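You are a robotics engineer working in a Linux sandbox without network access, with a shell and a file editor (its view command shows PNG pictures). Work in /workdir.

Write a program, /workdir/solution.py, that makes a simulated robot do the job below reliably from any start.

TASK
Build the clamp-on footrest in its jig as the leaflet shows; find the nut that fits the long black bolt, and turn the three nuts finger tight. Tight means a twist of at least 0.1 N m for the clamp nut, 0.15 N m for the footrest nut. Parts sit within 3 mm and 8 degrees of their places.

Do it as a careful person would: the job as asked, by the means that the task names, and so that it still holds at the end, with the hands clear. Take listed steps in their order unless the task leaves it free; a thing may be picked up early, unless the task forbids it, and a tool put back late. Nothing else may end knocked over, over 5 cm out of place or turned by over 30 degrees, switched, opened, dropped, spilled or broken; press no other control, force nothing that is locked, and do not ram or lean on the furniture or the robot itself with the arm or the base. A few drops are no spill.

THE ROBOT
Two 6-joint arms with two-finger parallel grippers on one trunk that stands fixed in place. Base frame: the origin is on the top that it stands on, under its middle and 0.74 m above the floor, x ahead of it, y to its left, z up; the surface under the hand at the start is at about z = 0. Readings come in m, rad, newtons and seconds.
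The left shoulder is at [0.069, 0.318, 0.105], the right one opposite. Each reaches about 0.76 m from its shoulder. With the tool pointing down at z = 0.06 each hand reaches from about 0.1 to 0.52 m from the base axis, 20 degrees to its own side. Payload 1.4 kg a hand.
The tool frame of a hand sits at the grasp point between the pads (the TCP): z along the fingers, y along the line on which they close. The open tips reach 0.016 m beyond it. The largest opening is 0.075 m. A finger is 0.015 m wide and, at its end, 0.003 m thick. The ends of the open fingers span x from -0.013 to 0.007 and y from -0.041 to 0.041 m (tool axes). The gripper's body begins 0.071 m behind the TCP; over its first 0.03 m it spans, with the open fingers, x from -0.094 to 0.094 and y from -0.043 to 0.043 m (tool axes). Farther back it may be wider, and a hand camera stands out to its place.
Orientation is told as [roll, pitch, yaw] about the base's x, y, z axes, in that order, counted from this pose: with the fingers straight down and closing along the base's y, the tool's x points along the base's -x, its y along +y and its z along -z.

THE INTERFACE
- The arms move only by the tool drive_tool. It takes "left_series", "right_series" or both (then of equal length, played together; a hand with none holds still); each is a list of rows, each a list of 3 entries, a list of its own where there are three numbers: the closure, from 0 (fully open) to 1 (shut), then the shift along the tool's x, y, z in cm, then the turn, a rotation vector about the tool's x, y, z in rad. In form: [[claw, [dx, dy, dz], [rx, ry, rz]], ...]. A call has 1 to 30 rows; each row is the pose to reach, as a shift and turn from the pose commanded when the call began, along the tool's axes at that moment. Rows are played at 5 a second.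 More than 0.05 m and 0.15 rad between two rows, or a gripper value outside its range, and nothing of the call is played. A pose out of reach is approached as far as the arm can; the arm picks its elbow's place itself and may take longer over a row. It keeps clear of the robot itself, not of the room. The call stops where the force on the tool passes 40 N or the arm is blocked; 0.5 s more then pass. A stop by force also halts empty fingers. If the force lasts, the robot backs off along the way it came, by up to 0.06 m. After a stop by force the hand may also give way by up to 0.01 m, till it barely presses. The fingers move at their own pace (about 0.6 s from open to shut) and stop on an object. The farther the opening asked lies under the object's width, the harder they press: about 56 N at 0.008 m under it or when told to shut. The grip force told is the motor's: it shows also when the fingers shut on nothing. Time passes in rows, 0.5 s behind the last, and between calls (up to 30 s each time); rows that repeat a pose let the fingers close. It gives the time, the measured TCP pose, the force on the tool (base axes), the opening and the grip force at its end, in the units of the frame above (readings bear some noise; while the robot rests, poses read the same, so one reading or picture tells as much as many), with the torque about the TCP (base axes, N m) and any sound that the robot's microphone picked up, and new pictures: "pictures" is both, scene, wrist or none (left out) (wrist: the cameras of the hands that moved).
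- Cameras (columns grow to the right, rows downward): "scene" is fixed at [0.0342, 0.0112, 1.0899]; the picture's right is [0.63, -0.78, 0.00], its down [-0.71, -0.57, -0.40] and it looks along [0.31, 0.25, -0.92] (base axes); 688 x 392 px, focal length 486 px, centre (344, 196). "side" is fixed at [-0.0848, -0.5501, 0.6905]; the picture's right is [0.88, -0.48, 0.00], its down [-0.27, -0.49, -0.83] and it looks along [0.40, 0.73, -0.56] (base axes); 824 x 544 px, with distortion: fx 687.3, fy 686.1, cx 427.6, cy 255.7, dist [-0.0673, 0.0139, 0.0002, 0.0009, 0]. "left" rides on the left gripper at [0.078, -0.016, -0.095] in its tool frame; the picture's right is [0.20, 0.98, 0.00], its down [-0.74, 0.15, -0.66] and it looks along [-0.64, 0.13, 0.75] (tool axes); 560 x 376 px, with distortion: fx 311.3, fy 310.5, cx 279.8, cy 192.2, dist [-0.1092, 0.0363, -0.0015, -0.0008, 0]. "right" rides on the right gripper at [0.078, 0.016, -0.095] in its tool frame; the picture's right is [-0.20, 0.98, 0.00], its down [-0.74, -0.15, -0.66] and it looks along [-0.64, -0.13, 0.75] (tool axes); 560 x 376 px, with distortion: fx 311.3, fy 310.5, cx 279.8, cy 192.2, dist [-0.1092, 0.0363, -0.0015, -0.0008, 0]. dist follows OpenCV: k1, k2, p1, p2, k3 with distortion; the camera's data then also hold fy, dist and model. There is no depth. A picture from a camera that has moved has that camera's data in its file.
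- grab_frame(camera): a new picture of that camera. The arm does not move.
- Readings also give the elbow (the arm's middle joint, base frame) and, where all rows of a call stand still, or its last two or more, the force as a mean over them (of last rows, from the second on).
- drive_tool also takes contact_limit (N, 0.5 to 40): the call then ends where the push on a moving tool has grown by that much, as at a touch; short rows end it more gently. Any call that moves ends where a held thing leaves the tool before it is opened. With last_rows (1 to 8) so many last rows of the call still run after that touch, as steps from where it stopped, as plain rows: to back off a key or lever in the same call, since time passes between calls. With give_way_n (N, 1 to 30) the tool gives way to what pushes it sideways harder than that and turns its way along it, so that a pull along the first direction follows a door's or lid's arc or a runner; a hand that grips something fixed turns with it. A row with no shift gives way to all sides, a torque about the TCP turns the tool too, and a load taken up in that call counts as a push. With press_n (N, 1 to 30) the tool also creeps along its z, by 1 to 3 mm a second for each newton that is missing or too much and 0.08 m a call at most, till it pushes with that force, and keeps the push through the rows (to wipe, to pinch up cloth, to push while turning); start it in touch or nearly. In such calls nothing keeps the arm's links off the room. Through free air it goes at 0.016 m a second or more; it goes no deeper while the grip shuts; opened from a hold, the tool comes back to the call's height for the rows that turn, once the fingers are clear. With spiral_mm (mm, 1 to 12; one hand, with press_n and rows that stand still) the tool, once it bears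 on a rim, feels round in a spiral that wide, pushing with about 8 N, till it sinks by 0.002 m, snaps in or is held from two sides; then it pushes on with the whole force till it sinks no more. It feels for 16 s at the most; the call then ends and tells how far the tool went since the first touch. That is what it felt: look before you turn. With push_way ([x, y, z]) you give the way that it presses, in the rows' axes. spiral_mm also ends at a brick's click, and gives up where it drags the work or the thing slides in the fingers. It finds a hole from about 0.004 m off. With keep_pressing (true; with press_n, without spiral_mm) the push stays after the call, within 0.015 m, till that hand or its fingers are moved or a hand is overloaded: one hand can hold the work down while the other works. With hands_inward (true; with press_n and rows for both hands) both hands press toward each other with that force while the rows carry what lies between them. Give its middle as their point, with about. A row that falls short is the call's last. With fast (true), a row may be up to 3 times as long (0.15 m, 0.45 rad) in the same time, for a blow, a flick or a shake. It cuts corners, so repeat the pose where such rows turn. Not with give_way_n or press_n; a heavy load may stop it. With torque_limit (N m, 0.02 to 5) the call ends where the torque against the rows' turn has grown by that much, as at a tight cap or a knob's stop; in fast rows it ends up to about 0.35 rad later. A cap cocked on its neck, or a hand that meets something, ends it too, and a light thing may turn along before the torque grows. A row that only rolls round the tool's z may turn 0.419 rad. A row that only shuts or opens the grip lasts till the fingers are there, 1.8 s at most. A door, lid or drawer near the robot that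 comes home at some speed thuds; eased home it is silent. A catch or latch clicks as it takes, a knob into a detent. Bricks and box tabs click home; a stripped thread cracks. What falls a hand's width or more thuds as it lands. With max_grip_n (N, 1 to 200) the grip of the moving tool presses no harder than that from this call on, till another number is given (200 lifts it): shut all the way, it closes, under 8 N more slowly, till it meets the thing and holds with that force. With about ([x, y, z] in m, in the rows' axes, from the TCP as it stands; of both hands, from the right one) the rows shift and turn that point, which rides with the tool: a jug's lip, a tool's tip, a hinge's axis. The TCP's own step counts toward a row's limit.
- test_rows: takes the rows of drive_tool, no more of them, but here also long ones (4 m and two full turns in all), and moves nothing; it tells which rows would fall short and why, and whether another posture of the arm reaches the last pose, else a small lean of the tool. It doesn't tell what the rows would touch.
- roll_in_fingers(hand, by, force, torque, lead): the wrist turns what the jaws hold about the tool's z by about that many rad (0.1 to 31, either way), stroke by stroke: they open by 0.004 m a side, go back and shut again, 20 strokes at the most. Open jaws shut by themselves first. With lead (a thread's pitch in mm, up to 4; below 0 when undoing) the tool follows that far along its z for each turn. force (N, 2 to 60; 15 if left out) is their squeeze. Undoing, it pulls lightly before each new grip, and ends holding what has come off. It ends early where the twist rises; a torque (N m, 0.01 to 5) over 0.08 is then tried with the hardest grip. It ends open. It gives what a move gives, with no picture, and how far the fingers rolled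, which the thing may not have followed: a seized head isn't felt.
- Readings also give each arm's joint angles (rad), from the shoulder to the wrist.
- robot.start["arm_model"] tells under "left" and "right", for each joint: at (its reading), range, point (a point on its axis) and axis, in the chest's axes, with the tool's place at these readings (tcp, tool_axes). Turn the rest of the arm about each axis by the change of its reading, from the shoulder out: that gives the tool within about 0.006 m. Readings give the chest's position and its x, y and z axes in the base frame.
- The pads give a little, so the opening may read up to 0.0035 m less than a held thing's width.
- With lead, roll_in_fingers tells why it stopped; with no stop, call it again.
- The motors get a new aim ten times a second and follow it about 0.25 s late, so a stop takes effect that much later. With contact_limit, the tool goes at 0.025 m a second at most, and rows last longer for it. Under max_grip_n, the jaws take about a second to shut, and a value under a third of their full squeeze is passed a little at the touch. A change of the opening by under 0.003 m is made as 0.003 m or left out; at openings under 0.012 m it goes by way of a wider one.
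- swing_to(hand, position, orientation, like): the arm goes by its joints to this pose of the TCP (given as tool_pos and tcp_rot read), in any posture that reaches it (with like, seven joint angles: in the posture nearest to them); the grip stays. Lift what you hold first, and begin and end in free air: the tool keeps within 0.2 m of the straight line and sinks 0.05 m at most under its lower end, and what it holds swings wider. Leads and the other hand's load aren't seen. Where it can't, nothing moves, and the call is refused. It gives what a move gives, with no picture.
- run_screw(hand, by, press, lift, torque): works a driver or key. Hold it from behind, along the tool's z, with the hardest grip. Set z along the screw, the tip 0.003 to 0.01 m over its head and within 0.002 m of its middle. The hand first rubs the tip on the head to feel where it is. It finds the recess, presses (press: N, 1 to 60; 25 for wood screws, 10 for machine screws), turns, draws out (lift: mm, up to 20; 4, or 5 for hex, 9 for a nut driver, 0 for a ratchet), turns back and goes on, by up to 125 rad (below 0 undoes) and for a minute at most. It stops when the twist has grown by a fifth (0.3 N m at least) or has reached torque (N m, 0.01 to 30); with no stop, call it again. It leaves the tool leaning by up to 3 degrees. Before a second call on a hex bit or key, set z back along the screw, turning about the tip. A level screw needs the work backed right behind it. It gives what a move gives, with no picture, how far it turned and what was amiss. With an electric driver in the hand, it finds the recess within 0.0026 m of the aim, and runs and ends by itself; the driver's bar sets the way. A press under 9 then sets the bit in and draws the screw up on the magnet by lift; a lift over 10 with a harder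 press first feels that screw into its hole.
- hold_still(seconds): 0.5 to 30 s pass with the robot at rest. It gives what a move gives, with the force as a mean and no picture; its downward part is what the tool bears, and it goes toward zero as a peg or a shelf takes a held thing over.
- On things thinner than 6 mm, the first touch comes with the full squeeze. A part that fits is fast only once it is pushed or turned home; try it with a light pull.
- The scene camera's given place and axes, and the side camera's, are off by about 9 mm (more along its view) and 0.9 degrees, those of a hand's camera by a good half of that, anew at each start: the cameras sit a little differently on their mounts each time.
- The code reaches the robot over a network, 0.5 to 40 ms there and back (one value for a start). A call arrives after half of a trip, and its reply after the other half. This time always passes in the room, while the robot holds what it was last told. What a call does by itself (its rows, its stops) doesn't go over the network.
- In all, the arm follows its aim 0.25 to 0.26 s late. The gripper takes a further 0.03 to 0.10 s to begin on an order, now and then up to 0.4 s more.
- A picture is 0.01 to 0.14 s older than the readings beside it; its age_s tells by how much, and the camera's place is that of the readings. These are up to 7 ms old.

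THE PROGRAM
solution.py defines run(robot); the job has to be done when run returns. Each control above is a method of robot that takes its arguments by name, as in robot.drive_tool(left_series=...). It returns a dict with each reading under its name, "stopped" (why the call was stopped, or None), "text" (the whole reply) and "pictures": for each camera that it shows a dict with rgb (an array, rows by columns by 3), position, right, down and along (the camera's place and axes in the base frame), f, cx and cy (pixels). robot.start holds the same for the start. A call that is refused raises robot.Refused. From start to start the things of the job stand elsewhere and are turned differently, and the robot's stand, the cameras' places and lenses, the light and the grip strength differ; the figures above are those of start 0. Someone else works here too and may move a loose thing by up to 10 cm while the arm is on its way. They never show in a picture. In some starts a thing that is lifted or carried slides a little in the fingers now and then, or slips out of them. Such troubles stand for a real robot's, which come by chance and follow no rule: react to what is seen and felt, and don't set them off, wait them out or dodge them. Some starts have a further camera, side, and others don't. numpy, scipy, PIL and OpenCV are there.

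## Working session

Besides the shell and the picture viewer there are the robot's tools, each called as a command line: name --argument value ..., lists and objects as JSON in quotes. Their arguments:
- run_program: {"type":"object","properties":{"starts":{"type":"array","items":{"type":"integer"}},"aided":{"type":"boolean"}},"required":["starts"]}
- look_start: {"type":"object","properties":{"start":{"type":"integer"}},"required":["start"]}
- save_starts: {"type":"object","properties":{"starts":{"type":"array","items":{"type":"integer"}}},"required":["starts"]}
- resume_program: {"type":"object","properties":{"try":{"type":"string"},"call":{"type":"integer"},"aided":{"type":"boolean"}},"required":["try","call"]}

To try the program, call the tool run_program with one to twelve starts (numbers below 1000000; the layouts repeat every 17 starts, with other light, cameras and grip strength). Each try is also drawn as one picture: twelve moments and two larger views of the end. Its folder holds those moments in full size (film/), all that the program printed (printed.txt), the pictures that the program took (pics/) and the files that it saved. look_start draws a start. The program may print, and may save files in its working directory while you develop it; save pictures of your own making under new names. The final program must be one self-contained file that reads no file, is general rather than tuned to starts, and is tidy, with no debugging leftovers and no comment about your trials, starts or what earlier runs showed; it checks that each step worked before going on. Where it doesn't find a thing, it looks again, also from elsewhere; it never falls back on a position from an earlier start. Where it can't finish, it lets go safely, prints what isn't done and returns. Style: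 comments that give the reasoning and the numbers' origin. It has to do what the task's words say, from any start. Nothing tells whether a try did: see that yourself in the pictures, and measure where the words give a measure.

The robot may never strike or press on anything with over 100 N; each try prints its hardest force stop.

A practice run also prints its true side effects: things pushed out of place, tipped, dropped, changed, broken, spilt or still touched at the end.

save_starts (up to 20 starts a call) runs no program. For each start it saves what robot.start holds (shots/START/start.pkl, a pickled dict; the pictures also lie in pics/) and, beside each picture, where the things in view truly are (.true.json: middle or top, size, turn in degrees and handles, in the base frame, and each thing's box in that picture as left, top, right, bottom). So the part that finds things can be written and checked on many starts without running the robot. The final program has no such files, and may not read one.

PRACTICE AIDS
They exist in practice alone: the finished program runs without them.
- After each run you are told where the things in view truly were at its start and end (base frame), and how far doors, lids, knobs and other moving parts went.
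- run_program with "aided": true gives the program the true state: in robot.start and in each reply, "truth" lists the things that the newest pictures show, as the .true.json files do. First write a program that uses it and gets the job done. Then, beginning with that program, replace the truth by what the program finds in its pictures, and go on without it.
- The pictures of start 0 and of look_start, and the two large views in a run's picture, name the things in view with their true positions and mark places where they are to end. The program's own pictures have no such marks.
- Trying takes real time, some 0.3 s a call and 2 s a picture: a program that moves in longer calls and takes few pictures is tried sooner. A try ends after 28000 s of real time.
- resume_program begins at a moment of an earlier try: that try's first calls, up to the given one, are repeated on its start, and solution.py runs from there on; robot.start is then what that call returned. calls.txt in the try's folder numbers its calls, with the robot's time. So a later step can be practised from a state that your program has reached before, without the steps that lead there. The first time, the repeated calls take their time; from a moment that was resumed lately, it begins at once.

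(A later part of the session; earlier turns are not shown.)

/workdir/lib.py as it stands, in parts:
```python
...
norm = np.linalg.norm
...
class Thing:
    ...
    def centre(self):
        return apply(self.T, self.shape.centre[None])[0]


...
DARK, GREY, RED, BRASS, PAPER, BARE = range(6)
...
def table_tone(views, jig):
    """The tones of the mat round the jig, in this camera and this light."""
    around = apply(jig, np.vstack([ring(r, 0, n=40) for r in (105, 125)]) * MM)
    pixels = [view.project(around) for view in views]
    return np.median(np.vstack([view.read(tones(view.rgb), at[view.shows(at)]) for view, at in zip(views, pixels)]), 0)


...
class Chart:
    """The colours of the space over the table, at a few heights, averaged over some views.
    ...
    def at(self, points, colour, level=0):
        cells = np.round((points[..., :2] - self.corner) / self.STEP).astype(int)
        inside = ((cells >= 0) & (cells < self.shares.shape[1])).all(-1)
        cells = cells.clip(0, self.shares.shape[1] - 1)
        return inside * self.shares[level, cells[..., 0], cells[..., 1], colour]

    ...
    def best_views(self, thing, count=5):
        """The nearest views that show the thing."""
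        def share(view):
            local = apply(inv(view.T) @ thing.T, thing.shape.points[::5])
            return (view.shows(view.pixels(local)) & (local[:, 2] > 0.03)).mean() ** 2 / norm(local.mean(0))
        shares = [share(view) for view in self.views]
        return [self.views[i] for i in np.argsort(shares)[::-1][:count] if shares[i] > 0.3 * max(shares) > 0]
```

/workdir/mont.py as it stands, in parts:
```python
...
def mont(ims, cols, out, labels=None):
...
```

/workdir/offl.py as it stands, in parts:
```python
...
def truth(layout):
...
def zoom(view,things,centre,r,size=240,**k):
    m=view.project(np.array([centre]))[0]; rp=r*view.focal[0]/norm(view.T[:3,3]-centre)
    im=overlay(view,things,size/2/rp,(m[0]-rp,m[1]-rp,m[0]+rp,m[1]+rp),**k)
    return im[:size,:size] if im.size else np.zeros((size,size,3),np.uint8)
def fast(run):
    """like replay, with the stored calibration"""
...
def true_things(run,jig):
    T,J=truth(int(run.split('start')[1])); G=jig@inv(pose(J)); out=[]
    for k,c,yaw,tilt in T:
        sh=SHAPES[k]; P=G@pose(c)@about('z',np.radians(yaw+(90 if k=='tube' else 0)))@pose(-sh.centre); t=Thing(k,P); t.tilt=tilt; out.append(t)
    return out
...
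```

```bash
cd /workdir && cat src/e_hand.py src/f_plan.py
```

```text
# ---------------------------------------------------------------------------------- the hand

OPEN = 0.075
RAIL_ROW = 338          # below this row of a hand's picture the gripper's rail may show
# Where the hand cameras are meant to sit in the tool frame (the mean of what the robot tells).
MOUNTS = {"left": pose((0.078, -0.0162, -0.095), (-0.5998, -0.4876, 1.303)),
          "right": pose((0.078, 0.0161, -0.095), (-0.5149, -0.6322, 1.6898))}
# What the calibration finds, with its spread beforehand: the offset of each joint's reading, the
# play in each joint, a shift of the whole arm, and the camera's shift and turn on its mount.
OFFSET, PLAY, SHIFT, MOUNT = slice(0, 6), slice(6, 12), slice(12, 15), slice(15, 21)
CALIBRATION_DOUBT = np.r_[0.015, 0.007, 0.01, [0.1] * 3, [0.002] * 6, [0.003] * 3, [0.004] * 3, [0.005] * 3]
# The fingertips are only millimetres from where they are read although they are turned by degrees, so
# the shift is counted at the TCP in this posture, in the middle of the arm's range.
MIDDLE = np.array([0, 0.44, 1.3, 1.41, PI / 2, 0])


def hand_balls():
    """Balls (x, y, z, radius) in the tool frame that cover the +y finger, and the gripper's body."""
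    finger = []
    for solid in FINGER.solids:
        for t in np.linspace(0, 1, 4):
            layer = solid[:4] + t * (solid[4:] - solid[:4])
            (x0, y0, z), (x1, y1, _) = layer.min(0), layer.max(0)
            xs = np.linspace(x0, x1, int((x1 - x0) / (9 * MM)) + 2)
            finger.append(grid(xs, (y0, y1), [z], [0]).round(6))
    rail = grid(np.linspace(-84, -3, 7), np.linspace(-33, 33, 6), [-81], [11])
    motor = grid([-44], [0], [-110, -135], [34])
    camera = np.array([[82, 0, -100, 26], [50, 0, -120, 20], [20, 0, -125, 20]])
    return np.unique(np.vstack(finger), axis=0), np.vstack([rail, motor, camera]) * MM


FINGER_BALLS, BODY_BALLS = hand_balls()


class Hand:
    """One arm with its gripper and camera.

    Joint angles are always the readings' ones; poses are true ones, after calibration.
    """

    def __init__(self, robot, side):
        self.robot, self.side, self.arm = robot, side, Arm(robot.start, side)
        self.calibration = np.zeros(21)
        self.calibrated = False
        self.held = None            # the Thing in the fingers, with its pose in the tool frame
        self.opening = OPEN         # as commanded
        self.play = np.zeros(6)     # at which end of its play each joint is
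        self.q = np.array(robot.start[side + "_joint angles"])[JOINTS]
        self.aim = None             # the commanded joint angles, None while they are not known
        # A joint trails its command by sag + friction * (way it last moved). Both are tracked, from
        # 0.005 to 0.015 rad of friction at first, and are added to every command.
        self.way = np.zeros(6)
        self.lag = np.c_[np.zeros(6), [0.005, 0.015, 0.015, 0.013, 0.008, 0.007]]
        self.lag_doubt = np.tile(np.diag([0.01, 0.005]) ** 2, (6, 1, 1))
        self.read(robot.start)

    def read(self, reply):
        """Take the joint angles from a reply, refined by the tool's position, which is told more finely."""
        q = np.array(reply[self.side + "_joint angles"])[JOINTS]
        J = self.arm.jacobian(q)[:3]
        miss = np.array(reply[self.side + "_tool_pos"]) - self.arm.forward(q)[:3, 3]
        q += J.T @ np.linalg.solve(J @ J.T + 0.03 * np.eye(3), miss)
        self.play = np.clip(self.play + (q - self.q) / 0.005, -1, 1)
        self.q, self.width, self.reply = q, reply[self.side + "_width"], reply

    def tool_at(self, q, play=0, calibration=None):
        c = self.calibration if calibration is None else calibration
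        return pose(self.shift(c)) @ self.arm.forward(q + c[OFFSET] + c[PLAY] * play)

    def shift(self, calibration=None):
        c = self.calibration if calibration is None else calibration
        read, true = self.arm.forward([MIDDLE, MIDDLE + c[OFFSET]])[:, :3, 3]
        return c[SHIFT] + read - true

    def mount(self, calibration=None):
        c = (self.calibration if calibration is None else calibration)[MOUNT]
        return pose(c[:3]) @ moved(MOUNTS[self.side], np.r_[0, 0, 0, c[3:]])

    @property
    def tool(self):
        return self.tool_at(self.q, self.play)

    @property
    def column(self):
        """Points up the waist."""
        return np.c_[np.tile(self.arm.base, (3, 1)), (0.02, 0.06, 0.1)] + self.shift()

    def solve(self, T):
        c = self.calibration
        return self.arm.inverse(pose(-self.shift()) @ T) - c[OFFSET] - c[PLAY] * self.play

    def balls(self, q, opening):
        """Balls that cover the gripper, and balls that cover the arm, at a stack of joint angles."""
        finger = FINGER_BALLS + (0, opening / 2, 0, 0)
        gripper = np.vstack([finger, finger * (1, -1, 1, 1), BODY_BALLS])
        gripper[-3:, 1] = MOUNTS[self.side][1, 3] * np.array([1, 0.7, 0.3])
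        links = pose(self.shift()) @ self.arm.links(q + self.calibration[OFFSET])
        points = self.arm.points
        arm = [apply(links[:, i], np.linspace(points[i], points[i + 1], n)) for i, n in ((1, 8), (2, 8), (3, 3))]
        return apply(links[:, 5] @ self.arm.tool, gripper[:, :3]), gripper[:, 3], np.concatenate(arm, 1), 0.042

    def look(self):
        view = View(self.robot.grab_frame(camera=self.side)["pictures"][self.side])
        view.q, view.play, view.width = self.q, self.play, self.width
        return self.place_camera(view)

    def place_camera(self, view):
        """Give a view of this hand its camera's pose, and blind it to the gripper."""
        view.T = self.tool_at(view.q, view.play) @ self.mount()
        blind = np.zeros_like(view.blind)
        blind[RAIL_ROW:] = True
        for s in (-1, 1):
            blind |= view.silhouette(FINGER, inv(self.mount()) @ np.diag([1, s, 1, 1]) @ pose((0, view.width / 2, 0)))
        # Till the camera's place on its mount is known, the fingers may be 6 mm from where they are thought.
        view.blind = ndimage.binary_dilation(blind, iterations=3 if self.calibrated else 16)
        return view

    def find_aim(self):
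        """Make the command known, which it is not at the start or after a stop: swing to where the tool is."""
        q = np.clip(self.q, self.arm.limits[:, 0] + 0.02, self.arm.limits[:, 1] - 0.02)
        T = self.arm.forward(q)
        self.read(self.robot.swing_to(hand=self.side, position=T[:3, 3].tolist(), like=np.insert(q, 2, 0).tolist(),
                                      orientation=Rotation.from_matrix((T @ DOWN)[:3, :3]).as_euler("xyz").tolist()))
        self.aim, self.way = q, np.zeros(6)

    def send(self, aims, openings, **options):
        """Play commanded joint angles as rows; raises Trouble if the robot stops short."""
        for first in range(0, len(aims), 30):
            chunk = slice(first, first + 30)
            steps = inv(self.arm.forward(self.aim)) @ self.arm.forward(aims[chunk])
            rows = [[float(1 - opening / OPEN), (100 * T[:3, 3]).tolist(), turn_of(T).tolist()]
                    for T, opening in zip(steps, openings[chunk])]
            reply = self.robot.drive_tool(**{self.side + "_series": rows}, **options)
            self.read(reply)
            self.aim, self.opening = aims[chunk][-1], openings[chunk][-1]
            if reply["stopped"] or any("out of reach" in key for key in reply):
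                self.aim = None
                raise Trouble(f"the {self.side} arm stopped: {reply['stopped'] or 'out of reach'}")

    def follow(self, path, opening=None, hold=2, free=True, **options):
        """Move through joint angles, one a row, and rest for some rows. free: nothing is touched."""
        if self.aim is None:
            self.find_aim()
        path = np.atleast_2d(path)
        before, aims = self.q, [self.aim]
        for last, q in zip(np.vstack([before, path]), path):
            self.way = np.clip(self.way + (q - last) / 0.0015, -1, 1)
            aim = np.clip(q + self.lag[:, 0] + self.lag[:, 1] * self.way,
                          self.arm.limits[:, 0] + 0.005, self.arm.limits[:, 1] - 0.005)
            step = inv(self.arm.forward(aims[-1])) @ self.arm.forward(aim)
            n = int(max(norm(step[:3, 3]) / 0.047, norm(turn_of(step)) / 0.14)) + 1   # a row's limits
            aims += list(np.linspace(aims[-1], aim, n + 1)[1:])
        aims = np.array(aims[1:] + aims[-1:] * hold)
        self.send(aims, np.full(len(aims), self.opening if opening is None else opening), **options)
        if free:
            self.learn_lag(norm(self.q - before))

    def learn_lag(self, distance):
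        """One Kalman step for each joint that is pushing against its friction."""
        self.lag_doubt += np.diag([0.0012 ** 2 + 0.008 ** 2 * distance, 0.0007 ** 2])
        for j in np.flatnonzero(abs(self.way) == 1):
            h, P = np.array([1, self.way[j]]), self.lag_doubt[j]
            gain = P @ h / (h @ P @ h + 0.002 ** 2)
            self.lag[j] += gain * (self.aim[j] - self.q[j] - h @ self.lag[j])
            self.lag_doubt[j] = P - np.outer(gain, h @ P)
        self.lag = np.clip(self.lag, (-0.05, 0), (0.05, 0.04))

    def line(self, T, step=4 * MM, start=None):
        """Joint angles along the straight line to T."""
        start = self.tool if start is None else start
        off = inv(start) @ T
        x = np.r_[off[:3, 3], turn_of(off)]
        n = int(max(norm(x[:3]) / step, norm(x[3:]) / (10 * step))) + 1
        return self.solve(moved(start, np.outer(np.arange(1, n + 1) / n, x)))

    def glide(self, T, step=4 * MM, **options):
        """Go straight to T, by so much a row."""
        path = self.line(T, step)
        if self.arm.room(path).min() < -0.01:
            raise Trouble("a straight move is out of reach")
        self.follow(path, **options)

    def settle(self, T, within=0.5 * MM, point=(0, 0, 0), tries=5):
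        """Bring the tool to T in free air, till a point that rides on it is there within so much."""
        for _ in range(tries):
            miss = apply(T, np.atleast_2d(point)) - apply(self.tool, np.atleast_2d(point))
            if norm(miss * (1, 1, 0.5), axis=1).max() < within:
                return
            self.glide(T)


# ---------------------------------------------------------------------------------- keeping clear

class Bench:
    """What stands on the table, and the ways round it."""

    def __init__(self, hands):
        self.hands = hands
        self.things = []
        # The camera's pole with its foot, and the arms' mounting plates.
        self.fixed = [Thing("pole", pose(), Shape([cylinder(50, 0, 70, n=12), cylinder(24, 70, 900, n=12)]))]
        self.fixed += [Thing("plate", pose((*hand.arm.base, 0)), Shape([box(-37, 37, -100, 100, 0, 6)]))
                       for hand in hands]
        # The leaflets lean back from a front edge; this is its x for each y, till they have been seen.
        self.paper_y = np.arange(-1, 1, 0.01)
        self.paper_x = np.full(len(self.paper_y), 0.40)
        self.floor = 0.125      # travel above this height: over the long bolt till its place is known

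    def clearance(self, hand, q, opening=None, held=None, skip=(), floor=0.0):
        """How far the arm, gripper and held thing keep from everything else, up to 2 cm.

        q is a stack of joint angles, and floor a height, or one for each.
        """
        q = np.atleast_2d(q)
        out = np.full(len(q), -1.0)
        ok = hand.arm.room(q) > -0.01
        if not ok.any():
            return out
        gripper, radii, arm, thick = hand.balls(q[ok], hand.opening if opening is None else opening)
        if held:
            load = held.shape.points[::max(1, len(held.shape.points) // 150)]
            gripper = np.concatenate([gripper, apply(hand.tool_at(q[ok]) @ held.T, load)], 1)
            radii = np.r_[radii, np.zeros(len(load))]
        gap = (gripper[..., 2] - radii).min(1) - np.broadcast_to(floor, len(q))[ok]
        gap = np.minimum(gap, arm[:, 3:, 2].min(1) - thick - min(np.max(floor), 0.11))
        # Its own waist and upper arm; then the other arm.
        coarse = (radii > 0) | (np.arange(len(radii)) % 4 == 0)
        own = np.concatenate([np.broadcast_to(hand.column, (len(arm), 3, 3)), arm[:, :8]], 1)
        apart = norm(gripper[:, coarse, None] - own[:, None], axis=-1) - radii[coarse, None] - thick
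        gap = np.minimum(gap, apart.min((1, 2)))
        points = np.concatenate([gripper, arm], 1)
        radii = np.r_[radii, np.full(arm.shape[1], thick)]
        other = self.hands[hand is self.hands[0]]
        theirs, their_radii, their_arm, _ = other.balls(other.q[None], other.opening)
        theirs = np.vstack([theirs[0, ::25], their_arm[0]])
        apart = norm(points[:, ::10, None] - theirs, axis=-1) - 0.1
        gap = np.minimum(gap, apart.min((1, 2)))
        # A leaflet rises at 60 degrees to 0.27 m.
        front = np.interp(points[..., 1], self.paper_y, self.paper_x)
        paper = np.maximum((front - points[..., 0]) * 0.87 + points[..., 2] * 0.5, points[..., 2] - 0.27)
        gap = np.minimum(gap, (paper - radii).min(1) - 0.004)
        for thing in self.fixed + self.things:
            if thing not in skip:
                local = apply(inv(thing.T), points.reshape(-1, 3))
                big = np.tile(radii > 0, len(points))
                distance = np.empty(len(local))
                distance[big] = thing.shape.distance(local[big], 0.02 + thick)
                distance[~big] = thing.shape.distance(local[~big], 0.02)
                gap = np.minimum(gap, (distance.reshape(len(points), -1) - radii).min(1))
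        out[ok] = np.minimum(gap, 0.02)
        return out

    def lowest(self, hand, q):
        gripper, radii, _, _ = hand.balls(q, hand.opening)
        low = (gripper[..., 2] - radii).min(1)
        if hand.held:
            low = np.minimum(low, apply(hand.tool_at(q) @ hand.held.T, hand.held.shape.corners)[..., 2].min(1))
        return low

    def route(self, hand, goal):
        """Joint angles to pass on a free way to the goal.

        Low things that have no model, and parts that someone has moved, are cleared by a floor
        that rises from both ends of the way.
        """
        ends = np.array([hand.q, goal])
        places, lows = hand.tool_at(ends)[:, :3, 3], self.lowest(hand, ends)
        needs = np.minimum(self.clearance(hand, ends, held=hand.held) - 0.001, 0.012)

        def free(a, b):
            q = np.linspace(a, b, int(self.length(hand, a, b) / 0.015) + 3)
            away = hand.tool_at(q)[:, None, :3, 3] - places
            floor = np.minimum((lows - 0.015 + 0.7 * norm(away[..., :2], axis=2)).min(1), self.floor - 0.012)
            need = np.minimum((needs + 0.1 * norm(away, axis=2)).min(1), 0.012)
            return all((self.clearance(hand, q[k::3], held=hand.held, floor=np.maximum(floor[k::3], 0))
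                        >= need[k::3]).all() for k in range(3))

        if free(*ends):
            return [goal]
        # Ways by a pose over each end: raised, drawn in, and pitched outward where the wrist is at its limit.
        random = np.random.default_rng(0)
        vias = [[q] for q in ends]
        for attempt in range(60):
            for i, q in enumerate(ends):
                T = hand.tool_at(q)
                out = np.r_[T[:2, 3] - hand.arm.base, 0]
                wild = 0 if attempt < 8 else 1
                height = 0.02 * (attempt + 1) if attempt < 8 else random.uniform(0.02, 0.2)
                for pitch in np.arange(0, 1.3, 0.1) + wild * random.uniform(0, 0.3):
                    draw = 0.1 * pitch * (norm(out) > 0.42) + wild * random.normal(0, 0.15)
                    V = pose(turn=np.cross(out, (0, 0, pitch)) / norm(out)) @ T
                    V[:3, 3] = T[:3, 3] + (0, 0, height) - draw * out
                    via = hand.solve(V)
                    if hand.arm.room(via) > 0.03:
                        via[4:] += wild * random.uniform() * ((PI / 2, 0) - via[4:])
                        if free(q, via):
                            for other in vias[1 - i][::-1][:3]:
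                                if free(via, other):
                                    return [via, other, goal] if i == 0 else [other, via, goal]
                            vias[i].append(via)
                        break
        raise Trouble("no free way")

    @staticmethod
    def length(hand, a, b):
        """About how far the gripper's farthest part goes between two postures."""
        T = hand.tool_at(np.linspace(a, b, 5))
        steps = inv(T[:-1]) @ T[1:]
        return (norm(steps[:, :3, 3], axis=1) + 0.12 * norm(turn_of(steps), axis=1)).sum()

    def travel(self, hand, goal, hold=4, opening=None):
        """Go to these joint angles through free air. Each leg eases in and out, so no corner is cut."""
        path, at = [], hand.q
        for via in self.route(hand, goal):
            if norm(via - at) > 1e-6:
                n = int(max(self.length(hand, at, via) / (0.022 if hand.held else 0.03), abs(via - at).max() / 0.1)) + 2
                t = np.arange(1, n + 1) / n
                path += list(at + np.outer(t - 0.6 * np.sin(2 * PI * t) / (2 * PI), via - at))
                at = via
        hand.follow(path or [goal], hold=hold, opening=opening)

    def viewpoints(self, hand, point, distances, floor, pitches=np.arange(-0.9, 0.7, 0.2), rolls=(0,)):
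        """Postures from which the camera sees a point well above the fingers, and the cameras' poses."""
        yaw, pitch, roll, distance = grid(np.arange(-PI, PI, 0.3), pitches, rolls, distances).T
        tool = about("z", yaw) @ about("y", pitch) @ about("x", roll) @ DOWN
        ray = (tool @ hand.mount())[:, :3, :3] @ (0, -0.25, 0.968)
        eye = point - ray * distance[:, None]
        tool[:, :3, 3] = eye - tool[:, :3, :3] @ hand.mount()[:3, 3]
        q = hand.solve(tool)
        keep = np.flatnonzero((hand.arm.room(q) > 0.06) & (tool[:, 2, 3] > floor + TIP) & (ray[:, 2] < -0.55))
        return q[keep], (tool @ hand.mount())[keep]

    def first_clear(self, hand, q, floor, margin=0.012):
        """The index of the first of these postures that is clear of everything, or None."""
        for first in range(0, len(q), 20):
            clear = self.clearance(hand, q[first:first + 20], held=hand.held, floor=floor - margin) >= margin
            if clear.any():
                return first + int(clear.argmax())
        return None
```

```bash
cd /workdir && cat src/g_calib.py src/h_find.py; cat t.py exp2.py dev.py offl.py build.py
```

```text
# ---------------------------------------------------------------------------------- calibration

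def blue(rgb):
    """The jig's blue: its share of blue over red is about 0.25, and the table's about -0.3."""
    rgb = cv2.blur(rgb, (3, 3)).astype(float)
    return (rgb[..., 2] - rgb[..., 0]) / (rgb[..., 2] + rgb[..., 0] + 10) > 0.06


def jig_guesses(views):
    """Places on the table where a patch of the plate's size is blue and its surroundings are not."""
    xs, ys = np.arange(0, 0.62, 0.005), np.arange(-0.75, 0.8, 0.005)
    cells = grid(xs, ys, [0.015])
    count = total = 0
    for view in views:
        pixels = view.project(cells)
        count = count + view.shows(pixels)
        total = total + view.shows(pixels) * view.read(blue(view.rgb), pixels)
    share = (total / np.maximum(count, 1)).reshape(len(xs), len(ys))
    score = 2 * ndimage.uniform_filter(share, 25, mode="constant") - 1.5 * ndimage.uniform_filter(share, 41)
    score = ndimage.gaussian_filter(score, 1)
    peaks = np.argwhere((score == ndimage.maximum_filter(score, 31)) & (score > 0.25))
    return [pose((xs[i], ys[j], 0)) for i, j in sorted(peaks, key=lambda p: -score[tuple(p)])[:3]]


def tour(hand, q):
    """An order of these postures that always goes to the nearest one next."""
    left, order, at = list(range(len(q))), [], hand.q
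    while left:
        order.append(min(left, key=lambda i: norm((q[i] - at) * (2, 1, 1, 1, 1, 1))))
        left.remove(order[-1])
        at = q[order[-1]]
    return order


def views_from(bench, hand, postures):
    views = []
    for i in tour(hand, postures):
        try:
            bench.travel(hand, postures[i], hold=5)
            views.append(hand.look())
        except Trouble as trouble:
            print("a view is left out:", trouble)
    return views


def jig_views(bench, hand, jig, count):
    """Pictures of the jig from postures that differ as much as they can."""
    q, _ = bench.viewpoints(hand, jig[:3, 3] + (0, 0, 0.02), (0.2, 0.25, 0.3, 0.35), bench.floor,
                            rolls=np.arange(-0.6, 0.61, 0.2))
    q = q[bench.clearance(hand, q, floor=bench.floor - 0.01) > 0.015]
    if len(q) < count:
        raise Trouble("the jig cannot be seen from enough sides")
    spread = q * (1, 1, 1, 1, 1.3, 0.6)
    chosen = [norm(spread - spread.mean(0), axis=1).argmin()]
    while len(chosen) < count:
        chosen.append(norm(spread[:, None] - spread[chosen], axis=2).min(1).argmax())
    return views_from(bench, hand, q[chosen])


def calibrate(hand, views, jig, jig_known):
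    """Fit the hand's calibration, and the jig's pose unless it is known, to pictures of the jig."""
    q, play = np.array([view.q for view in views]), np.array([view.play for view in views])

    def place(x):
        cameras = hand.tool_at(q, play, x[:21]) @ hand.mount(x[:21])
        return inv(cameras) @ moved(jig, np.r_[x[21:23], 0, 0, 0, x[23]])

    doubt = np.r_[CALIBRATION_DOUBT, [1e-6] * 3 if jig_known else (0.015, 0.015, 0.3)]
    x = np.r_[hand.calibration, 0, 0, 0]
    if not hand.calibrated:
        # At first the jig shows up to 50 pixels from where it is expected, too far to match edges.
        # So the middles of the blue patches are matched first, and the jig's turn by their overlap.
        patches = []
        for view, T in zip(views, place(x)):
            labels, n = ndimage.label(blue(view.rgb) & ~view.blind)
            near = ndimage.binary_dilation(view.silhouette(JIG, T), iterations=25)
            patches.append(ndimage.binary_fill_holes(labels == 1 + np.bincount(labels[near], minlength=n + 2)[1:].argmax()))
        middle = np.array([[0, 0, 0.015]])
        for step in range(7):
            if step in (2, 4) and not jig_known:
                def overlap(yaw):
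                    masks = [view.silhouette(JIG, T) & ~view.blind for view, T in zip(views, place(np.r_[x[:23], yaw]))]
                    return sum((a & b).sum() / max((a | b).sum(), 1) for a, b in zip(masks, patches))
                best = max(x[23] + (np.arange(-PI, PI, PI / 18) if step == 2 else np.arange(-0.12, 0.13, 0.03)), key=overlap)
                jig, x[23] = jig @ about("z", best), 0
                x[21:23] = about("z", -best)[:2, :2] @ x[21:23]
            masks = [view.silhouette(JIG, T) & ~view.blind for view, T in zip(views, place(x))]
            good = np.array([min(a.sum(), b.sum()) > 1500 for a, b in zip(masks, patches)])
            if good.sum() < 4:
                raise Trouble("no jig here")
            miss = np.array([np.subtract(ndimage.center_of_mass(b), ndimage.center_of_mass(a))[::-1]
                             for a, b, ok in zip(masks, patches, good) if ok]).ravel()
            at = np.array([views[0].pixels(apply(place(x + 1e-6 * e), middle))[good].ravel()
                           for e in np.vstack([np.zeros(24), np.eye(24)])])
            J = (at[1:] - at[0]).T / 1e-6
            w = 1 / (1 + (miss / (60 if step < 2 else 8)) ** 2) / 4 ** 2
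            x += np.linalg.solve(J.T @ (J * w[:, None]) + np.diag(doubt ** -2), J.T @ (w * miss) - x / doubt ** 2)
    # Edges of one picture err together by about 0.3 pixels, so each of some hundreds counts as 5 pixels.
    sights = [(view, JIG, ()) for view in views]
    x, _ = fit(sights, place, x, doubt, (10, 8, 6, 5, 4, 3), np.zeros(24), noise=5)
    # Now the fingers are near enough to be matched too. They tie the camera to the tool.
    hand.calibration, hand.calibrated = x[:21], True
    bare = [copy.copy(hand.place_camera(view)) for view in views if view.width > OPEN - 0.001]
    for view in bare:
        view.blind = np.arange(len(view.blind))[:, None] + 0 * view.blind > RAIL_ROW
    x, _ = fit(sights + [(view, OPEN_FINGERS, ()) for view in bare],
               lambda x: np.concatenate([place(x), [inv(hand.mount(x[:21]))] * len(bare)]),
               x, doubt, (10, 8, 6, 4, 3, 2, 2), np.zeros(24), noise=5)
    found = fit(sights, place, x, np.full(24, 1e-9), (2,))[1]
    if found < 0.35:
        hand.calibration, hand.calibrated = np.zeros(21), False
        raise Trouble("the jig's edges do not fit")
    hand.calibration = x[:21]
    for view in views:
        hand.place_camera(view)
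    return moved(jig, np.r_[x[21:23], 0, 0, 0, x[23]]), found


def survey(bench, hand, centre, radius, seen):
    """Look over the table round a centre, till it all has been seen well from two sides, as far as it can be."""
    cells = grid(np.arange(-0.03, 0.56, 0.025), np.arange(-0.7, 0.76, 0.025), [0.005])
    cells = cells[norm(cells[:, :2] - centre[:2], axis=1) < radius]
    random = np.random.default_rng(len(seen))
    q = random.uniform(np.maximum(hand.arm.limits[:, 0] + 0.06, (-1.8, -0.8, 0.8, 0.2, 0.7, -3)),
                       np.minimum(hand.arm.limits[:, 1] - 0.06, (1.8, 0.8, 2.4, 3, 2.45, 3)), (30000, 6))
    tools = hand.tool_at(q)
    keep = (tools[:, 2, 3] > bench.floor + 0.02) & (tools[:, 2, 3] < 0.25) & ((tools @ hand.mount())[:, 2, 2] < -0.45)
    q = q[keep & (tools[:, 0, 3] > 0.05) & (abs(tools[:, 1, 3]) < 0.65)][:900]
    q = q[bench.clearance(hand, q, floor=bench.floor - 0.01) > 0.015]

    def quality(camera):
        """About the pixels per millimetre on each cell, up to 1.2."""
        eye, local = camera[:3, 3], apply(inv(camera), cells)
        rays = cells - eye
        length = norm(rays, axis=1)
        hidden = ~seen[0].shows(seen[0].pixels(local)) | (local[:, 2] < 0)
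        for post in [(0, 0)] + [other.arm.base for other in bench.hands]:
            t = np.clip(rays[:, :2] @ (post - eye[:2]) / (rays[:, :2] ** 2).sum(1), 0, 1)
            hidden |= norm(eye[:2] + t[:, None] * rays[:, :2] - post, axis=1) < 0.045
        return np.minimum(0.31 / length * np.sqrt(eye[2] / length), 1.2) * ~hidden

    best = np.sort([np.zeros(len(cells))] * 2 + [quality(view.T) for view in seen], axis=0)[-2:]
    options = np.array([quality(camera) for camera in hand.tool_at(q) @ hand.mount()])
    chosen = []
    while len(chosen) < 16:
        gain = (np.maximum(options - best[1], 0) + 0.6 * np.maximum(np.minimum(options, best[1]) - best[0], 0)).sum(1)
        gain[chosen] = 0
        if gain.max() < 5:
            break
        chosen.append(gain.argmax())
        best = np.sort([*best, options[chosen[-1]]], axis=0)[-2:]
    return views_from(bench, hand, q[chosen])


# ---------------------------------------------------------------------------------- finding parts

DARK, GREY, RED, BRASS, PAPER, BARE = range(6)
SILVER_NUTS = ("footrest nut", "oversize nut", "undersize nut")
# For each kind: its colour, and the turn about its z after which it looks the same (0: any).
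LOOKS = {"bolt": (DARK, PI / 3), "U-bolt": (GREY, PI), "tube": (RED, PI), "saddle": (GREY, PI),
         "bracket": (DARK, 2 * PI), "rubber": (DARK, 0), "washer": (GREY, 0), "clamp nut": (BRASS, PI / 3),
         "leaflet": (PAPER, 2 * PI), **{kind: (GREY, PI / 3) for kind in SILVER_NUTS}}


def ramp(value, none, full):
    return np.clip((value - none) / (full - none), 0, 1)


def tones(rgb):
    """Logarithms of brightness, of red over blue and of red over green: light only adds to them."""
    log = np.log(cv2.GaussianBlur(rgb, (0, 0), 0.8).astype(np.float32) + 4)
    return np.dstack([log.mean(2), log[..., 0] - log[..., 2], log[..., 0] - log[..., 1]])


def table_tone(views, jig):
    """The tones of the mat round the jig, in this camera and this light."""
    around = apply(jig, np.vstack([ring(r, 0, n=40) for r in (105, 125)]) * MM)
    pixels = [view.project(around) for view in views]
    return np.median(np.vstack([view.read(tones(view.rgb), at[view.shows(at)]) for view, at in zip(views, pixels)]), 0)


def colours(view):
    """How much each pixel looks like each colour, from 0 to 1.

    Against the table, red over blue is -0.4 on grey, black and white things, -0.95 on the jig and
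    +0.15 on brass; brightness is -0.4 to -1.4 on black, -0.3 to 0.4 on steel and 0.6 on paper;
    red over green is +1 on the tube. Brass differs so little that it is told by its contrasts.
    """
    light, warm, red = np.moveaxis(tones(view.rgb) - view.table.astype(np.float32), 2, 0)
    table = (abs(warm) < 0.12) & ~view.blind
    light = light - (np.median(light[table]) if table.mean() > 0.05 else 0)
    neutral = ramp(warm, -0.1, -0.25) * ramp(warm, -0.8, -0.6)
    busy = np.sqrt(cv2.GaussianBlur((light - cv2.GaussianBlur(light, (0, 0), 3)) ** 2, (0, 0), 1.5))
    return np.dstack([ramp(light, -0.15, -0.45) * ramp(warm, -0.03, -0.18) * ramp(warm, -0.8, -0.6),
                      neutral * ramp(light, -0.8, -0.45), ramp(red, 0.3, 0.55),
                      ramp(busy, 0.03, 0.1) * ramp(warm, -0.15, 0) * ramp(red, 0.15, 0.06),
                      neutral * ramp(light, 0, 0.3),
                      ramp(abs(warm), 0.2, 0.12) * ramp(busy, 0.035, 0.02)]).astype(np.float32)


class Chart:
    """The colours of the space over the table, at a few heights, averaged over some views.

    A point inside a thing has the thing's colour from every side, and a point beside it has not.
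    """
    STEP = 2.5 * MM
    LEVELS = np.array([2, 6, 12, 24, 45, 65, 95]) * MM

    def __init__(self, views, centre, half):
        self.views = views
        n = 4 * int(half / self.STEP / 2)
        self.corner = centre[:2] - (n - 1) / 2 * self.STEP
        coarse = (np.arange(n // 4) * 4 + 1.5) * self.STEP
        points = grid(self.LEVELS, self.corner[0] + coarse, self.corner[1] + coarse)[:, [1, 2, 0]]
        total = np.zeros((len(self.LEVELS), n, n, 7), np.float32)
        for view in views:
            image = np.dstack([colours(view), np.ones(view.blind.shape, np.float32)]) * ~view.blind[..., None]
            local = apply(inv(view.T), points).reshape(len(self.LEVELS), n // 4, n // 4, 3)
            for level, at in zip(total, local):
                pixels = cv2.resize(view.pixels(at).astype(np.float32), (n, n))
                weight = cv2.resize(((at[..., 2] > 0.03) / (0.04 + (at ** 2).sum(2))).astype(np.float32), (n, n))
                for part in (slice(0, 4), slice(4, 7)):
                    level[..., part] += cv2.remap(np.ascontiguousarray(image[..., part]), pixels, None,
                                                  cv2.INTER_LINEAR) * weight[..., None]
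        self.shares = total[..., :6] / (total[..., 6:] + 0.5)

    def place(self, cell):
        return np.r_[self.corner + np.multiply(cell, self.STEP), 0]

    def at(self, points, colour, level=0):
        cells = np.round((points[..., :2] - self.corner) / self.STEP).astype(int)
        inside = ((cells >= 0) & (cells < self.shares.shape[1])).all(-1)
        cells = cells.clip(0, self.shares.shape[1] - 1)
        return inside * self.shares[level, cells[..., 0], cells[..., 1], colour]

    def peaks(self, kind, rest, yaws, count, known=()):
        """Poses (the rest pose, turned and shifted) at which the kind's colour fills its shape and no more.

        They lie where bare table is near, and outside of the known things.
        """
        shape, colour = SHAPES[kind], LOOKS[kind][0]
        margin = 0.02 if kind == "leaflet" else 0.007
        reach = int((norm(apply(rest, shape.corners)[:, :2], axis=1).max() + margin) / self.STEP) + 1
        steps = np.arange(-reach, reach + 1) * self.STEP
        points = grid(self.LEVELS, steps, steps)[:, [1, 2, 0]]
        distance = shape.distance(apply(inv(rest), points), 2 * margin).reshape(-1, len(steps), len(steps))
        inside = distance < 0.5 * MM
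        beside = (distance > 0.35 * margin) & (distance < margin)
        if kind == "leaflet":       # only its front counts; behind it is the wall
            front = (points[:, 0] < 0.05).reshape(distance.shape) & (self.LEVELS < 0.03)[:, None, None]
            inside, beside = inside & front, beside & front
        beside &= inside.any((1, 2), keepdims=True)
        kernels = (inside / inside.sum() - beside / beside.sum()).astype(np.float32)
        scores = []
        for yaw in yaws:
            turn = cv2.getRotationMatrix2D((reach, reach), np.degrees(yaw), 1)
            scores.append(sum(cv2.filter2D(np.ascontiguousarray(level[..., colour]), -1,
                                           cv2.warpAffine(kernel, turn, kernel.shape), borderType=cv2.BORDER_CONSTANT)
                              for level, kernel in zip(self.shares, kernels) if kernel.any()))
        score, turn = np.max(scores, 0), np.argmax(scores, 0)
        score *= ndimage.uniform_filter(self.shares[0, ..., BARE], 33) > 0.12
        cells = np.argwhere((score == ndimage.maximum_filter(score, 61 if kind == "leaflet" else 9)) & (score > 0.1))
        found = []
        for cell in sorted(map(tuple, cells), key=lambda cell: -score[cell]):
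            thing = Thing(kind, pose(self.place(cell)) @ about("z", yaws[turn[cell]]) @ rest)
            foot = thing.centre[None] * (1, 1, 0) + (0, 0, 0.003)
            if all(other.shape.distance(apply(inv(other.T), foot), 0.01) > 0.002 for other in known):
                found.append((thing, score[cell]))
            if len(found) == count:
                break
        return found

    def best_views(self, thing, count=5):
        """The nearest views that show the thing."""
        def share(view):
            local = apply(inv(view.T) @ thing.T, thing.shape.points[::5])
            return (view.shows(view.pixels(local)) & (local[:, 2] > 0.03)).mean() ** 2 / norm(local.mean(0))
        shares = [share(view) for view in self.views]
        return [self.views[i] for i in np.argsort(shares)[::-1][:count] if shares[i] > 0.3 * max(shares) > 0]
from offl import *
REST={k:np.eye(4) for k in LOOKS}; REST['tube']=up(.014); REST['U-bolt']=up(.003); REST['bracket']=up(.006)
for run in RUNS:
    B,h,V,jig=fast(run); TT=true_things(run,jig); tab=table_tone(V[:10],jig)
    for v in V: v.table=tab
    t0=time.time(); C=Chart(V,jig[:3,3],0.45); o=[]
    known=B.fixed+[Thing('jig',jig,JIG)]
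    known+=[t for t,s in C.peaks('leaflet',np.eye(4),np.arange(-.24,.25,.03),6) if t.T[0,3]>0.33 and s>0.3]
    for k in LOOKS:
        if k in('oversize nut','undersize nut','leaflet'): continue
        per=LOOKS[k][1]; yaws=[0] if per<2 else np.arange(0,PI,PI/16)
        R=[]
        for t,s in C.peaks(k,REST[k],yaws,10,known):
            W=C.best_views(t,4)
            turns=about('z',[0]) if per==0 else about('z',np.arange(0,PI/3,PI/12)) if per<2 else about('z',np.arange(-.1,.11,.05))
            if k=='bracket': turns=np.concatenate([turns,turns@about('z',PI)])
            t.T,e=scan(t,W,square(6*MM,1*MM,(0,) if k not in('bracket','washer') else np.array([-6,-3,0,4] if k=='bracket' else [0,5,10])*MM),turns)
            if k in('bracket','washer') and e>0.12:
                t.T,f=locate(t,W,[.003]*3+[.3,.3,.05],(5,4,3,3,2,2))
            elif e>0.12: t.T,f=locate(t,W,[.002,.002,.001,0,0,.1],(2,2))
            e=scan(t,W,np.zeros((1,3)))[1]
            R.append((e,s,t))
        R.sort(key=lambda r:-r[0]-r[1]*0.5); true=[t for t in TT if t.kind==k]
        good=[min(norm((r[2].centre-t.centre)[:2]) for t in true)<0.008 for r in R]
        g=['%.2f/%.2f'%r[:2] for r,ok in zip(R,good) if ok][:len(true)]; b=[r for r,ok in zip(R,good) if not ok][:1]
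        who=lambda r:min(TT,key=lambda t:norm(t.centre-r[2].centre))
        o.append('%s%s %s|%s'%('' if all(good[:len(true)]) else '**',k[:4],','.join(g),''.join('%.2f/%.2f'%r[:2]+(who(r).kind[:3] if norm((who(r).centre-r[2].centre)[:2])<.03 else '') for r in b)))
    print(run[-2:],'%.0fs'%(time.time()-t0),' '.join(o))

import sys,time; sys.path.insert(0,'/workdir')
import dev
def run(robot):
    robot=dev.Log(robot); hs=[Hand(robot,s) for s in('left','right')]; B=Bench(hs); h=hs[0]
    t=time.process_time()
    G=jig_guesses([View(robot.start['pictures']['scene'])]); print([g[:2,3].round(3) for g in G])
    B.travel(hs[1],np.array([-0.5,-0.3,1.75,1.2,PI/2,0]))
    V=jig_views(B,h,G[0],10); robot.note('jigviews',n=len(V),G=G[0])
    try:
        jig,found=calibrate(h,V,G[0],False); print('jig',jig[:2,3].round(4),yaw_of(jig).round(3),'found',round(found,2),(h.calibration*1000).round(0).astype(int).tolist())
    except Trouble as e: print(e); jig=G[0]
    for v in V: v.T=h.tool_at(v.q,v.play)@h.mount()
    W=survey(B,h,jig[:3,3],0.42,V); print(len(V),len(W),'lag',(h.lag.T*1000).round(0).tolist(),'cpu',time.process_time()-t)
    robot.grab_frame(camera='scene')
import pickle,time,numpy as np
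from kin import *
class Log:
    """records every call and reply"""
    def __init__(s,robot):
        s.r=robot; s.start=robot.start; s.Refused=robot.Refused; s.f=open('log.pkl','wb'); s.n=0
        pickle.dump(('start',{},robot.start),s.f); s.f.flush()
    def __getattr__(s,name):
        def f(**k):
            t=time.time()
            s.n+=1
            r=getattr(s.r,name)(**k)
            r2=dict(r); r2['_real']=time.time()-t; r2['_n']=s.n
            pickle.dump((name,k,r2),s.f); s.f.flush()
            return r
        return f
    def note(s,tag,**k): pickle.dump(('note:'+tag,k,{}),s.f); s.f.flush()
def load(p):
    L=[]
    with open(p+'/log.pkl','rb') as f:
        while True:
            try: L.append(pickle.load(f))
            except EOFError: break
    return L
class H:
    def __init__(s,robot,hand):
        s.r=robot; s.h=hand; s.arm=Arm(robot.start,hand); s.last=robot.start; s.claw=0; s.cp=None
    @property
    def p(s): return np.array(s.last[s.h+'_tool_pos'])
    @property
    def R(s): return rpy2R(s.last[s.h+'_tcp_rot'])
    @property
    def q(s): return np.array(s.last[s.h+'_joint angles'])[IDX]
    def swing(s,p,R):
        s.last=s.r.swing_to(hand=s.h,position=[float(x) for x in p],orientation=[float(x) for x in R2rpy(R)]); s.cp=np.array(p,float); s.cR=R
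        s.r.note('cmd',p=s.cp,R=s.cR)
    def path(s,poses,**k):
        rows=[[s.claw,(100*s.cR.T@(p-s.cp)).tolist(),Rot.from_matrix(s.cR.T@R).as_rotvec().tolist()] for p,R in poses]
        s.last=s.r.drive_tool(**{s.h+'_series':rows},**k); s.cp=np.array(poses[-1][0],float); s.cR=poses[-1][1]
        s.r.note('cmd',p=s.cp,R=s.cR)
        return s.last
    def go(s,p,R,step=0.03,astep=0.12,hold=0,**k):
        p=np.array(p,float); w=Rot.from_matrix(R@s.cR.T).as_rotvec()
        n=min(30-hold,int(max(1,np.ceil(np.linalg.norm(p-s.cp)/step),np.ceil(np.linalg.norm(w)/astep))))
        return s.path([(s.cp+(p-s.cp)*i/n,rv(w*i/n)@s.cR) for i in range(1,n+1)]+[(p,R)]*hold,**k)
    def look(s): return s.r.grab_frame(camera=s.h)['pictures'][s.h]
# offline replay helpers
from lib import *
import lib,dev,json,pickle,glob,time,sys
from mont import mont
np.set_printoptions(precision=2,suppress=True,linewidth=200)
def truth(layout):
    seen={}
    for c in ['scene','side','left','right']:
        for t in json.load(open(f'/workdir/shots/{layout%17}/pics/000_{c}.true.json'))['things']: seen[(t['name'],tuple(t['centre']))]=t
    N={'clamp u-bolt':'U-bolt','long black footrest bolt':'bolt','crash bar tube':'tube','clamp saddle':'saddle','footrest bracket':'bracket','footrest rubber':'rubber','footrest washer':'washer','clamp nut':'clamp nut','footrest nut':'footrest nut'}
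    out=[(N[t['name']],np.array(t['centre']),t['yaw'],t['tilt']) for t in seen.values() if t['name'] in N]
    u=[o[1] for o in out if o[0]=='U-bolt'][0]
    out+=[('oversize nut',np.array([u[0]+.08,u[1]-.28,.008]),-50,0),('undersize nut',np.array([u[0]+.08,u[1]-.34,.007]),-70,0)]
    return out,np.array([u[0]+.115,u[1]-.152,0])
class Fake:
    def __init__(s,start): s.start=start
    def grab_frame(s,camera): return s.next
def replay(run):
    """views of the survey runs, calibrated"""
    L=dev.load(run); R=Fake(L[0][2]); hs=[Hand(R,s) for s in('left','right')]; B=Bench(hs); h=hs[0]; V=[]; jig=None
    for n,k,r in L[1:]:
        if 'left_joint angles' in r:
            for g in hs: g.read(r)
        if n=='grab_frame':
            R.next=r
            if k['camera']=='left': V.append(h.look())
            elif k['camera']=='scene': scene=View(r['pictures']['scene'])
        if n=='note:jigviews':
            jig,found=calibrate(h,V,k['G'],False)
            for v in V: v.T=h.tool_at(v.q,v.play)@h.mount()
    return B,h,V,jig,scene
def bgr(rgb,gam=0.7): return np.clip(255*(rgb[...,::-1]/255.)**gam,0,255).astype(np.uint8)
def overlay(view,things,sc=1,crop=None,col=(0,0,255),gam=0.7):
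    im=cv2.resize(bgr(view.rgb,gam),None,fx=sc,fy=sc,interpolation=cv2.INTER_CUBIC); U=[]
    for t in things:
        _,uv,_=view.edges(t.shape,inv(view.T)@t.T); U.append(uv)
        for p in (uv+.5)*sc-.5: cv2.circle(im,(int(round(p[0]*8)),int(round(p[1]*8))),6,col,-1,cv2.LINE_AA,3)
    if crop: x0,y0,x1,y1=[int(v*sc) for v in crop]; im=im[max(y0,0):y1,max(x0,0):x1]
    return im
def zoom(view,things,centre,r,size=240,**k):
    m=view.project(np.array([centre]))[0]; rp=r*view.focal[0]/norm(view.T[:3,3]-centre)
    im=overlay(view,things,size/2/rp,(m[0]-rp,m[1]-rp,m[0]+rp,m[1]+rp),**k)
    return im[:size,:size] if im.size else np.zeros((size,size,3),np.uint8)
def fast(run):
    """like replay, with the stored calibration"""
    L=dev.load(run); R=Fake(L[0][2]); hs=[Hand(R,s) for s in('left','right')]; B=Bench(hs); h=hs[0]; V=[]
    h.calibration,jig=pickle.load(open(run+'/cal.pkl','rb')); h.calibrated=True
    for n,k,r in L[1:]:
        if 'left_joint angles' in r:
            for g in hs: g.read(r)
        if n=='grab_frame' and k['camera']=='left': R.next=r; V.append(h.look())
    return B,h,V,jig
def true_things(run,jig):
    T,J=truth(int(run.split('start')[1])); G=jig@inv(pose(J)); out=[]
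    for k,c,yaw,tilt in T:
        sh=SHAPES[k]; P=G@pose(c)@about('z',np.radians(yaw+(90 if k=='tube' else 0)))@pose(-sh.centre); t=Thing(k,P); t.tilt=tilt; out.append(t)
    return out
RUNS=sorted(glob.glob('/workdir/runs/00[67]_start*'))
"""python3 build.py [extra files]: concatenates src/*.py (and dev files) into solution.py"""
import sys,glob
src=''.join(open(f).read() for f in sorted(glob.glob('/workdir/src/*.py')))
open('/workdir/lib.py','w').write(src)
open('/workdir/solution.py','w').write(src+''.join(open(f).read() for f in sys.argv[1:]))
```

View /workdir/start0/pics/000_side.png

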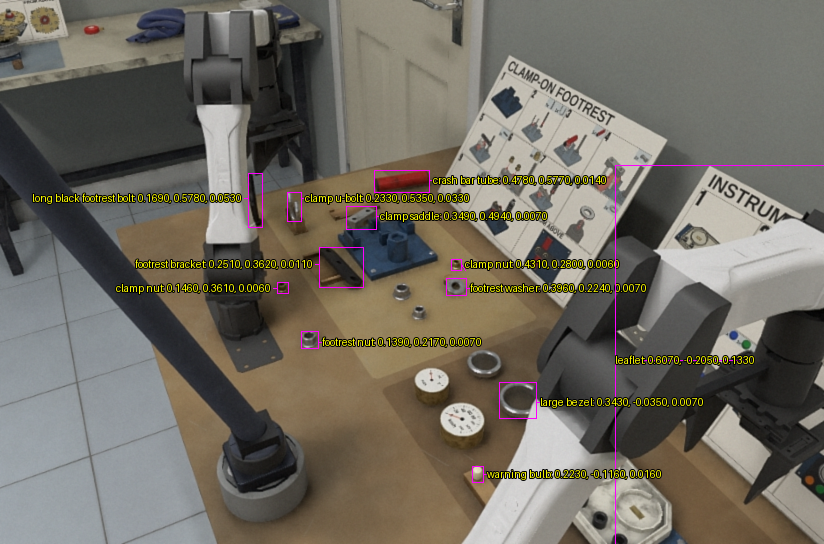

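```bash
cd /workdir && cat mont.py && python3 - <<'E'
from offl import *
for l in range(17):
    T,J=truth(l); print(l,'jig',(J[:2]*1000).round().astype(int),' '.join('%s(%d,%d|%d%s)'%(k.replace('clamp nut','cn').replace('footrest nut','fn')[:3],c[0]*1000,c[1]*1000,y,'/%d'%t if t>3 and k in('bracket','washer') else '') for k,c,y,t in T if 'size' not in k))
E
```

```text
import sys, cv2, numpy as np
def mont(ims, cols, out, labels=None):
    h=max(i.shape[0] for i in ims); w=max(i.shape[1] for i in ims)
    rows=(len(ims)+cols-1)//cols
    M=np.zeros((rows*h,cols*w,3),np.uint8)
    for k,i in enumerate(ims):
        i=i.copy()
        if i.ndim==2: i=cv2.cvtColor(i,cv2.COLOR_GRAY2BGR)
        if labels: cv2.putText(i,str(labels[k]),(4,18),cv2.FONT_HERSHEY_SIMPLEX,0.6,(0,255,255),2)
        M[k//cols*h:k//cols*h+i.shape[0],k%cols*w:k%cols*w+i.shape[1]]=i
    cv2.imwrite(out,M)
if __name__=='__main__':
    out=sys.argv[1]; cols=int(sys.argv[2]); fs=sys.argv[3:]
    mont([cv2.imread(f) for f in fs],cols,out,[f.split('/')[-1][:-4] if 'shots' not in f else f.split('/')[1] for f in fs])
0 jig [348 383] U-b(233,535|-90) bol(169,578|-84) tub(478,577|81) sad(349,494|24) bra(251,362|-84/25) rub(63,438|130) was(396,224|-94/22) cn(146,361|-118) cn(431,280|36) fn(139,217|-51)
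1 jig [348 433] U-b(233,585|-90) bol(110,542|-129) tub(450,552|-168) sad(327,663|-71) bra(233,436|-88) rub(407,654|130) was(456,351|-81) cn(355,200|100) cn(186,241|103) fn(151,398|-30)
2 jig [348 133] U-b(233,285|-90) bol(251,389|-72) tub(416,323|-4) sad(466,82|-88) bra(231,45|-79/6) rub(177,221|-83) was(435,-28|-62) cn(274,210|7) cn(165,-3|143) fn(434,-106|32)
3 jig [348 233] U-b(233,385|-90) bol(197,475|-104) tub(401,464|122) sad(139,384|140) bra(252,139|-87/6) rub(267,474|-94) was(390,53|-100) cn(155,309|24) cn(38,131|-94) fn(213,42|-10)
4 jig [348 133] U-b(233,285|-90) bol(363,369|-113) tub(130,135|4) sad(433,280|56) bra(231,159|-84/7) rub(471,101|73) was(466,11|-81) cn(329,-124|-173) cn(149,-20|33) fn(257,-51|-105)
5 jig [348 233] U-b(233,385|-90) bol(233,474|-55) tub(362,328|-80) sad(473,432|122) bra(215,139|-78/6) rub(414,473|4) was(392,87|-129/32) cn(144,385|-47) cn(55,103|19) fn(113,230|171)
6 jig [348 133] U-b(233,285|-90) bol(240,382|-120) tub(418,356|-76) sad(141,199|-100) bra(251,161|-86/34) rub(459,82|153) was(375,16|-87) cn(164,340|40) cn(247,8|46) fn(454,-50|-17)
7 jig [348 433] U-b(233,585|-90) bol(190,564|-81) tub(123,575|-177) sad(150,468|-82) bra(241,318|-94) rub(461,526|162) was(470,308|-119) cn(268,172|-163) cn(394,168|97) fn(451,240|-169)
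8 jig [348 133] U-b(233,285|-90) bol(200,350|-104) tub(462,234|-175) sad(323,368|6) bra(229,130|-99) rub(465,381|129) was(475,-14|-97) cn(269,236|-27) cn(258,-56|112) fn(482,130|-38)
9 jig [348 133] U-b(233,285|-90) bol(148,335|-119) tub(447,186|9) sad(358,345|158) bra(211,49|-94/6) rub(265,391|131) was(382,-3|-90/27) cn(451,97|-62) cn(349,-116|9) fn(453,-125|-40)
10 jig [298  83] U-b(183,235|-90) bol(268,298|-87) tub(73,109|-127) sad(354,310|133) bra(178,52|-108/7) rub(330,172|145) was(336,-104|-88) cn(270,199|162) cn(156,-92|-141) fn(457,-151|-95)
11 jig [348 133] U-b(233,285|-90) bol(190,361|-107) tub(119,81|-28) sad(468,180|-72) bra(242,46|-76/6) rub(285,376|148) was(417,-33|-103) cn(194,201|-80) cn(286,-140|-169) fn(200,-52|-62)
12 jig [348 133] U-b(233,285|-90) bol(277,351|-89) tub(231,226|94) sad(81,172|-135) bra(204,71|-79/32) rub(347,347|85) was(398,-54|-90) cn(321,-133|-18) cn(406,-130|10) fn(447,-50|163)
13 jig [348 433] U-b(233,585|-90) bol(102,567|-113) tub(147,463|15) sad(301,663|79) bra(235,422|-89) rub(436,554|122) was(438,330|-117) cn(418,174|45) cn(447,246|163) fn(116,375|-175)
14 jig [348 233] U-b(233,385|-90) bol(128,440|-114) tub(279,323|96) sad(454,169|159) bra(239,134|-94/5) rub(333,448|-110) was(382,51|-86) cn(115,165|88) cn(314,-27|33) fn(448,69|66)
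15 jig [298  83] U-b(183,235|-90) bol(117,254|-91) tub(41,116|91) sad(501,292|163) bra(186,72|-95) rub(429,260|-136) was(334,-90|-114) cn(259,-176|15) cn(83,4|144) fn(61,-147|-57)
16 jig [298  83] U-b(183,235|-90) bol(228,285|-103) tub(14,140|-125) sad(238,226|81) bra(171,81|-98) rub(379,280|-165) was(344,-57|-94) cn(203,-48|-63) cn(398,89|-125) fn(396,-74|104)
```

```bash
cd /workdir && cat > t3.py <<'E'
from offl import *
ims=[]
for run,k in(('runs/006_start15','bolt'),('runs/007_start5','footrest nut'),('runs/007_start13','footrest nut')):
    B,h,V,jig=fast(run); TT=true_things(run,jig); tab=table_tone(V[:10],jig)
    for v in V: v.table=tab
    C=Chart(V,jig[:3,3],0.45); t=[t for t in TT if t.kind==k][0]
    W=C.best_views(t,4); print(run,len(W),[round(norm(v.T[:3,3]-t.centre),2) for v in W],[C.at(t.centre,c,1).round(2) for c in range(6)], ndimage.uniform_filter(C.shares[0,...,BARE],33)[tuple(np.round((t.centre[:2]-C.corner)/C.STEP).astype(int))])
    z=[zoom(v,[],t.centre,0.07,200) for v in W]; ims+=z+[np.zeros((200,200,3),np.uint8)]*(4-len(z))
mont(ims,4,'v/a.png')
E
python3 build.py exp2.py; python3 t3.py
```

```text
runs/006_start15 4 [np.float64(0.32), np.float64(0.36), np.float64(0.26), np.float64(0.25)] [np.float32(0.0), np.float32(0.0), np.float32(0.0), np.float32(0.49), np.float32(0.0), np.float32(0.0)] 0.4391226
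runs/007_start5 4 [np.float64(0.38), np.float64(0.39), np.float64(0.31), np.float64(0.43)] [np.float32(0.45), np.float32(0.5), np.float32(0.0), np.float32(0.11), np.float32(0.09), np.float32(0.0)] 0.5163932
runs/007_start13 3 [np.float64(0.29), np.float64(0.39), np.float64(0.3)] [np.float32(0.56), np.float32(0.01), np.float32(0.0), np.float32(0.34), np.float32(0.0), np.float32(0.0)] 0.4798082
```

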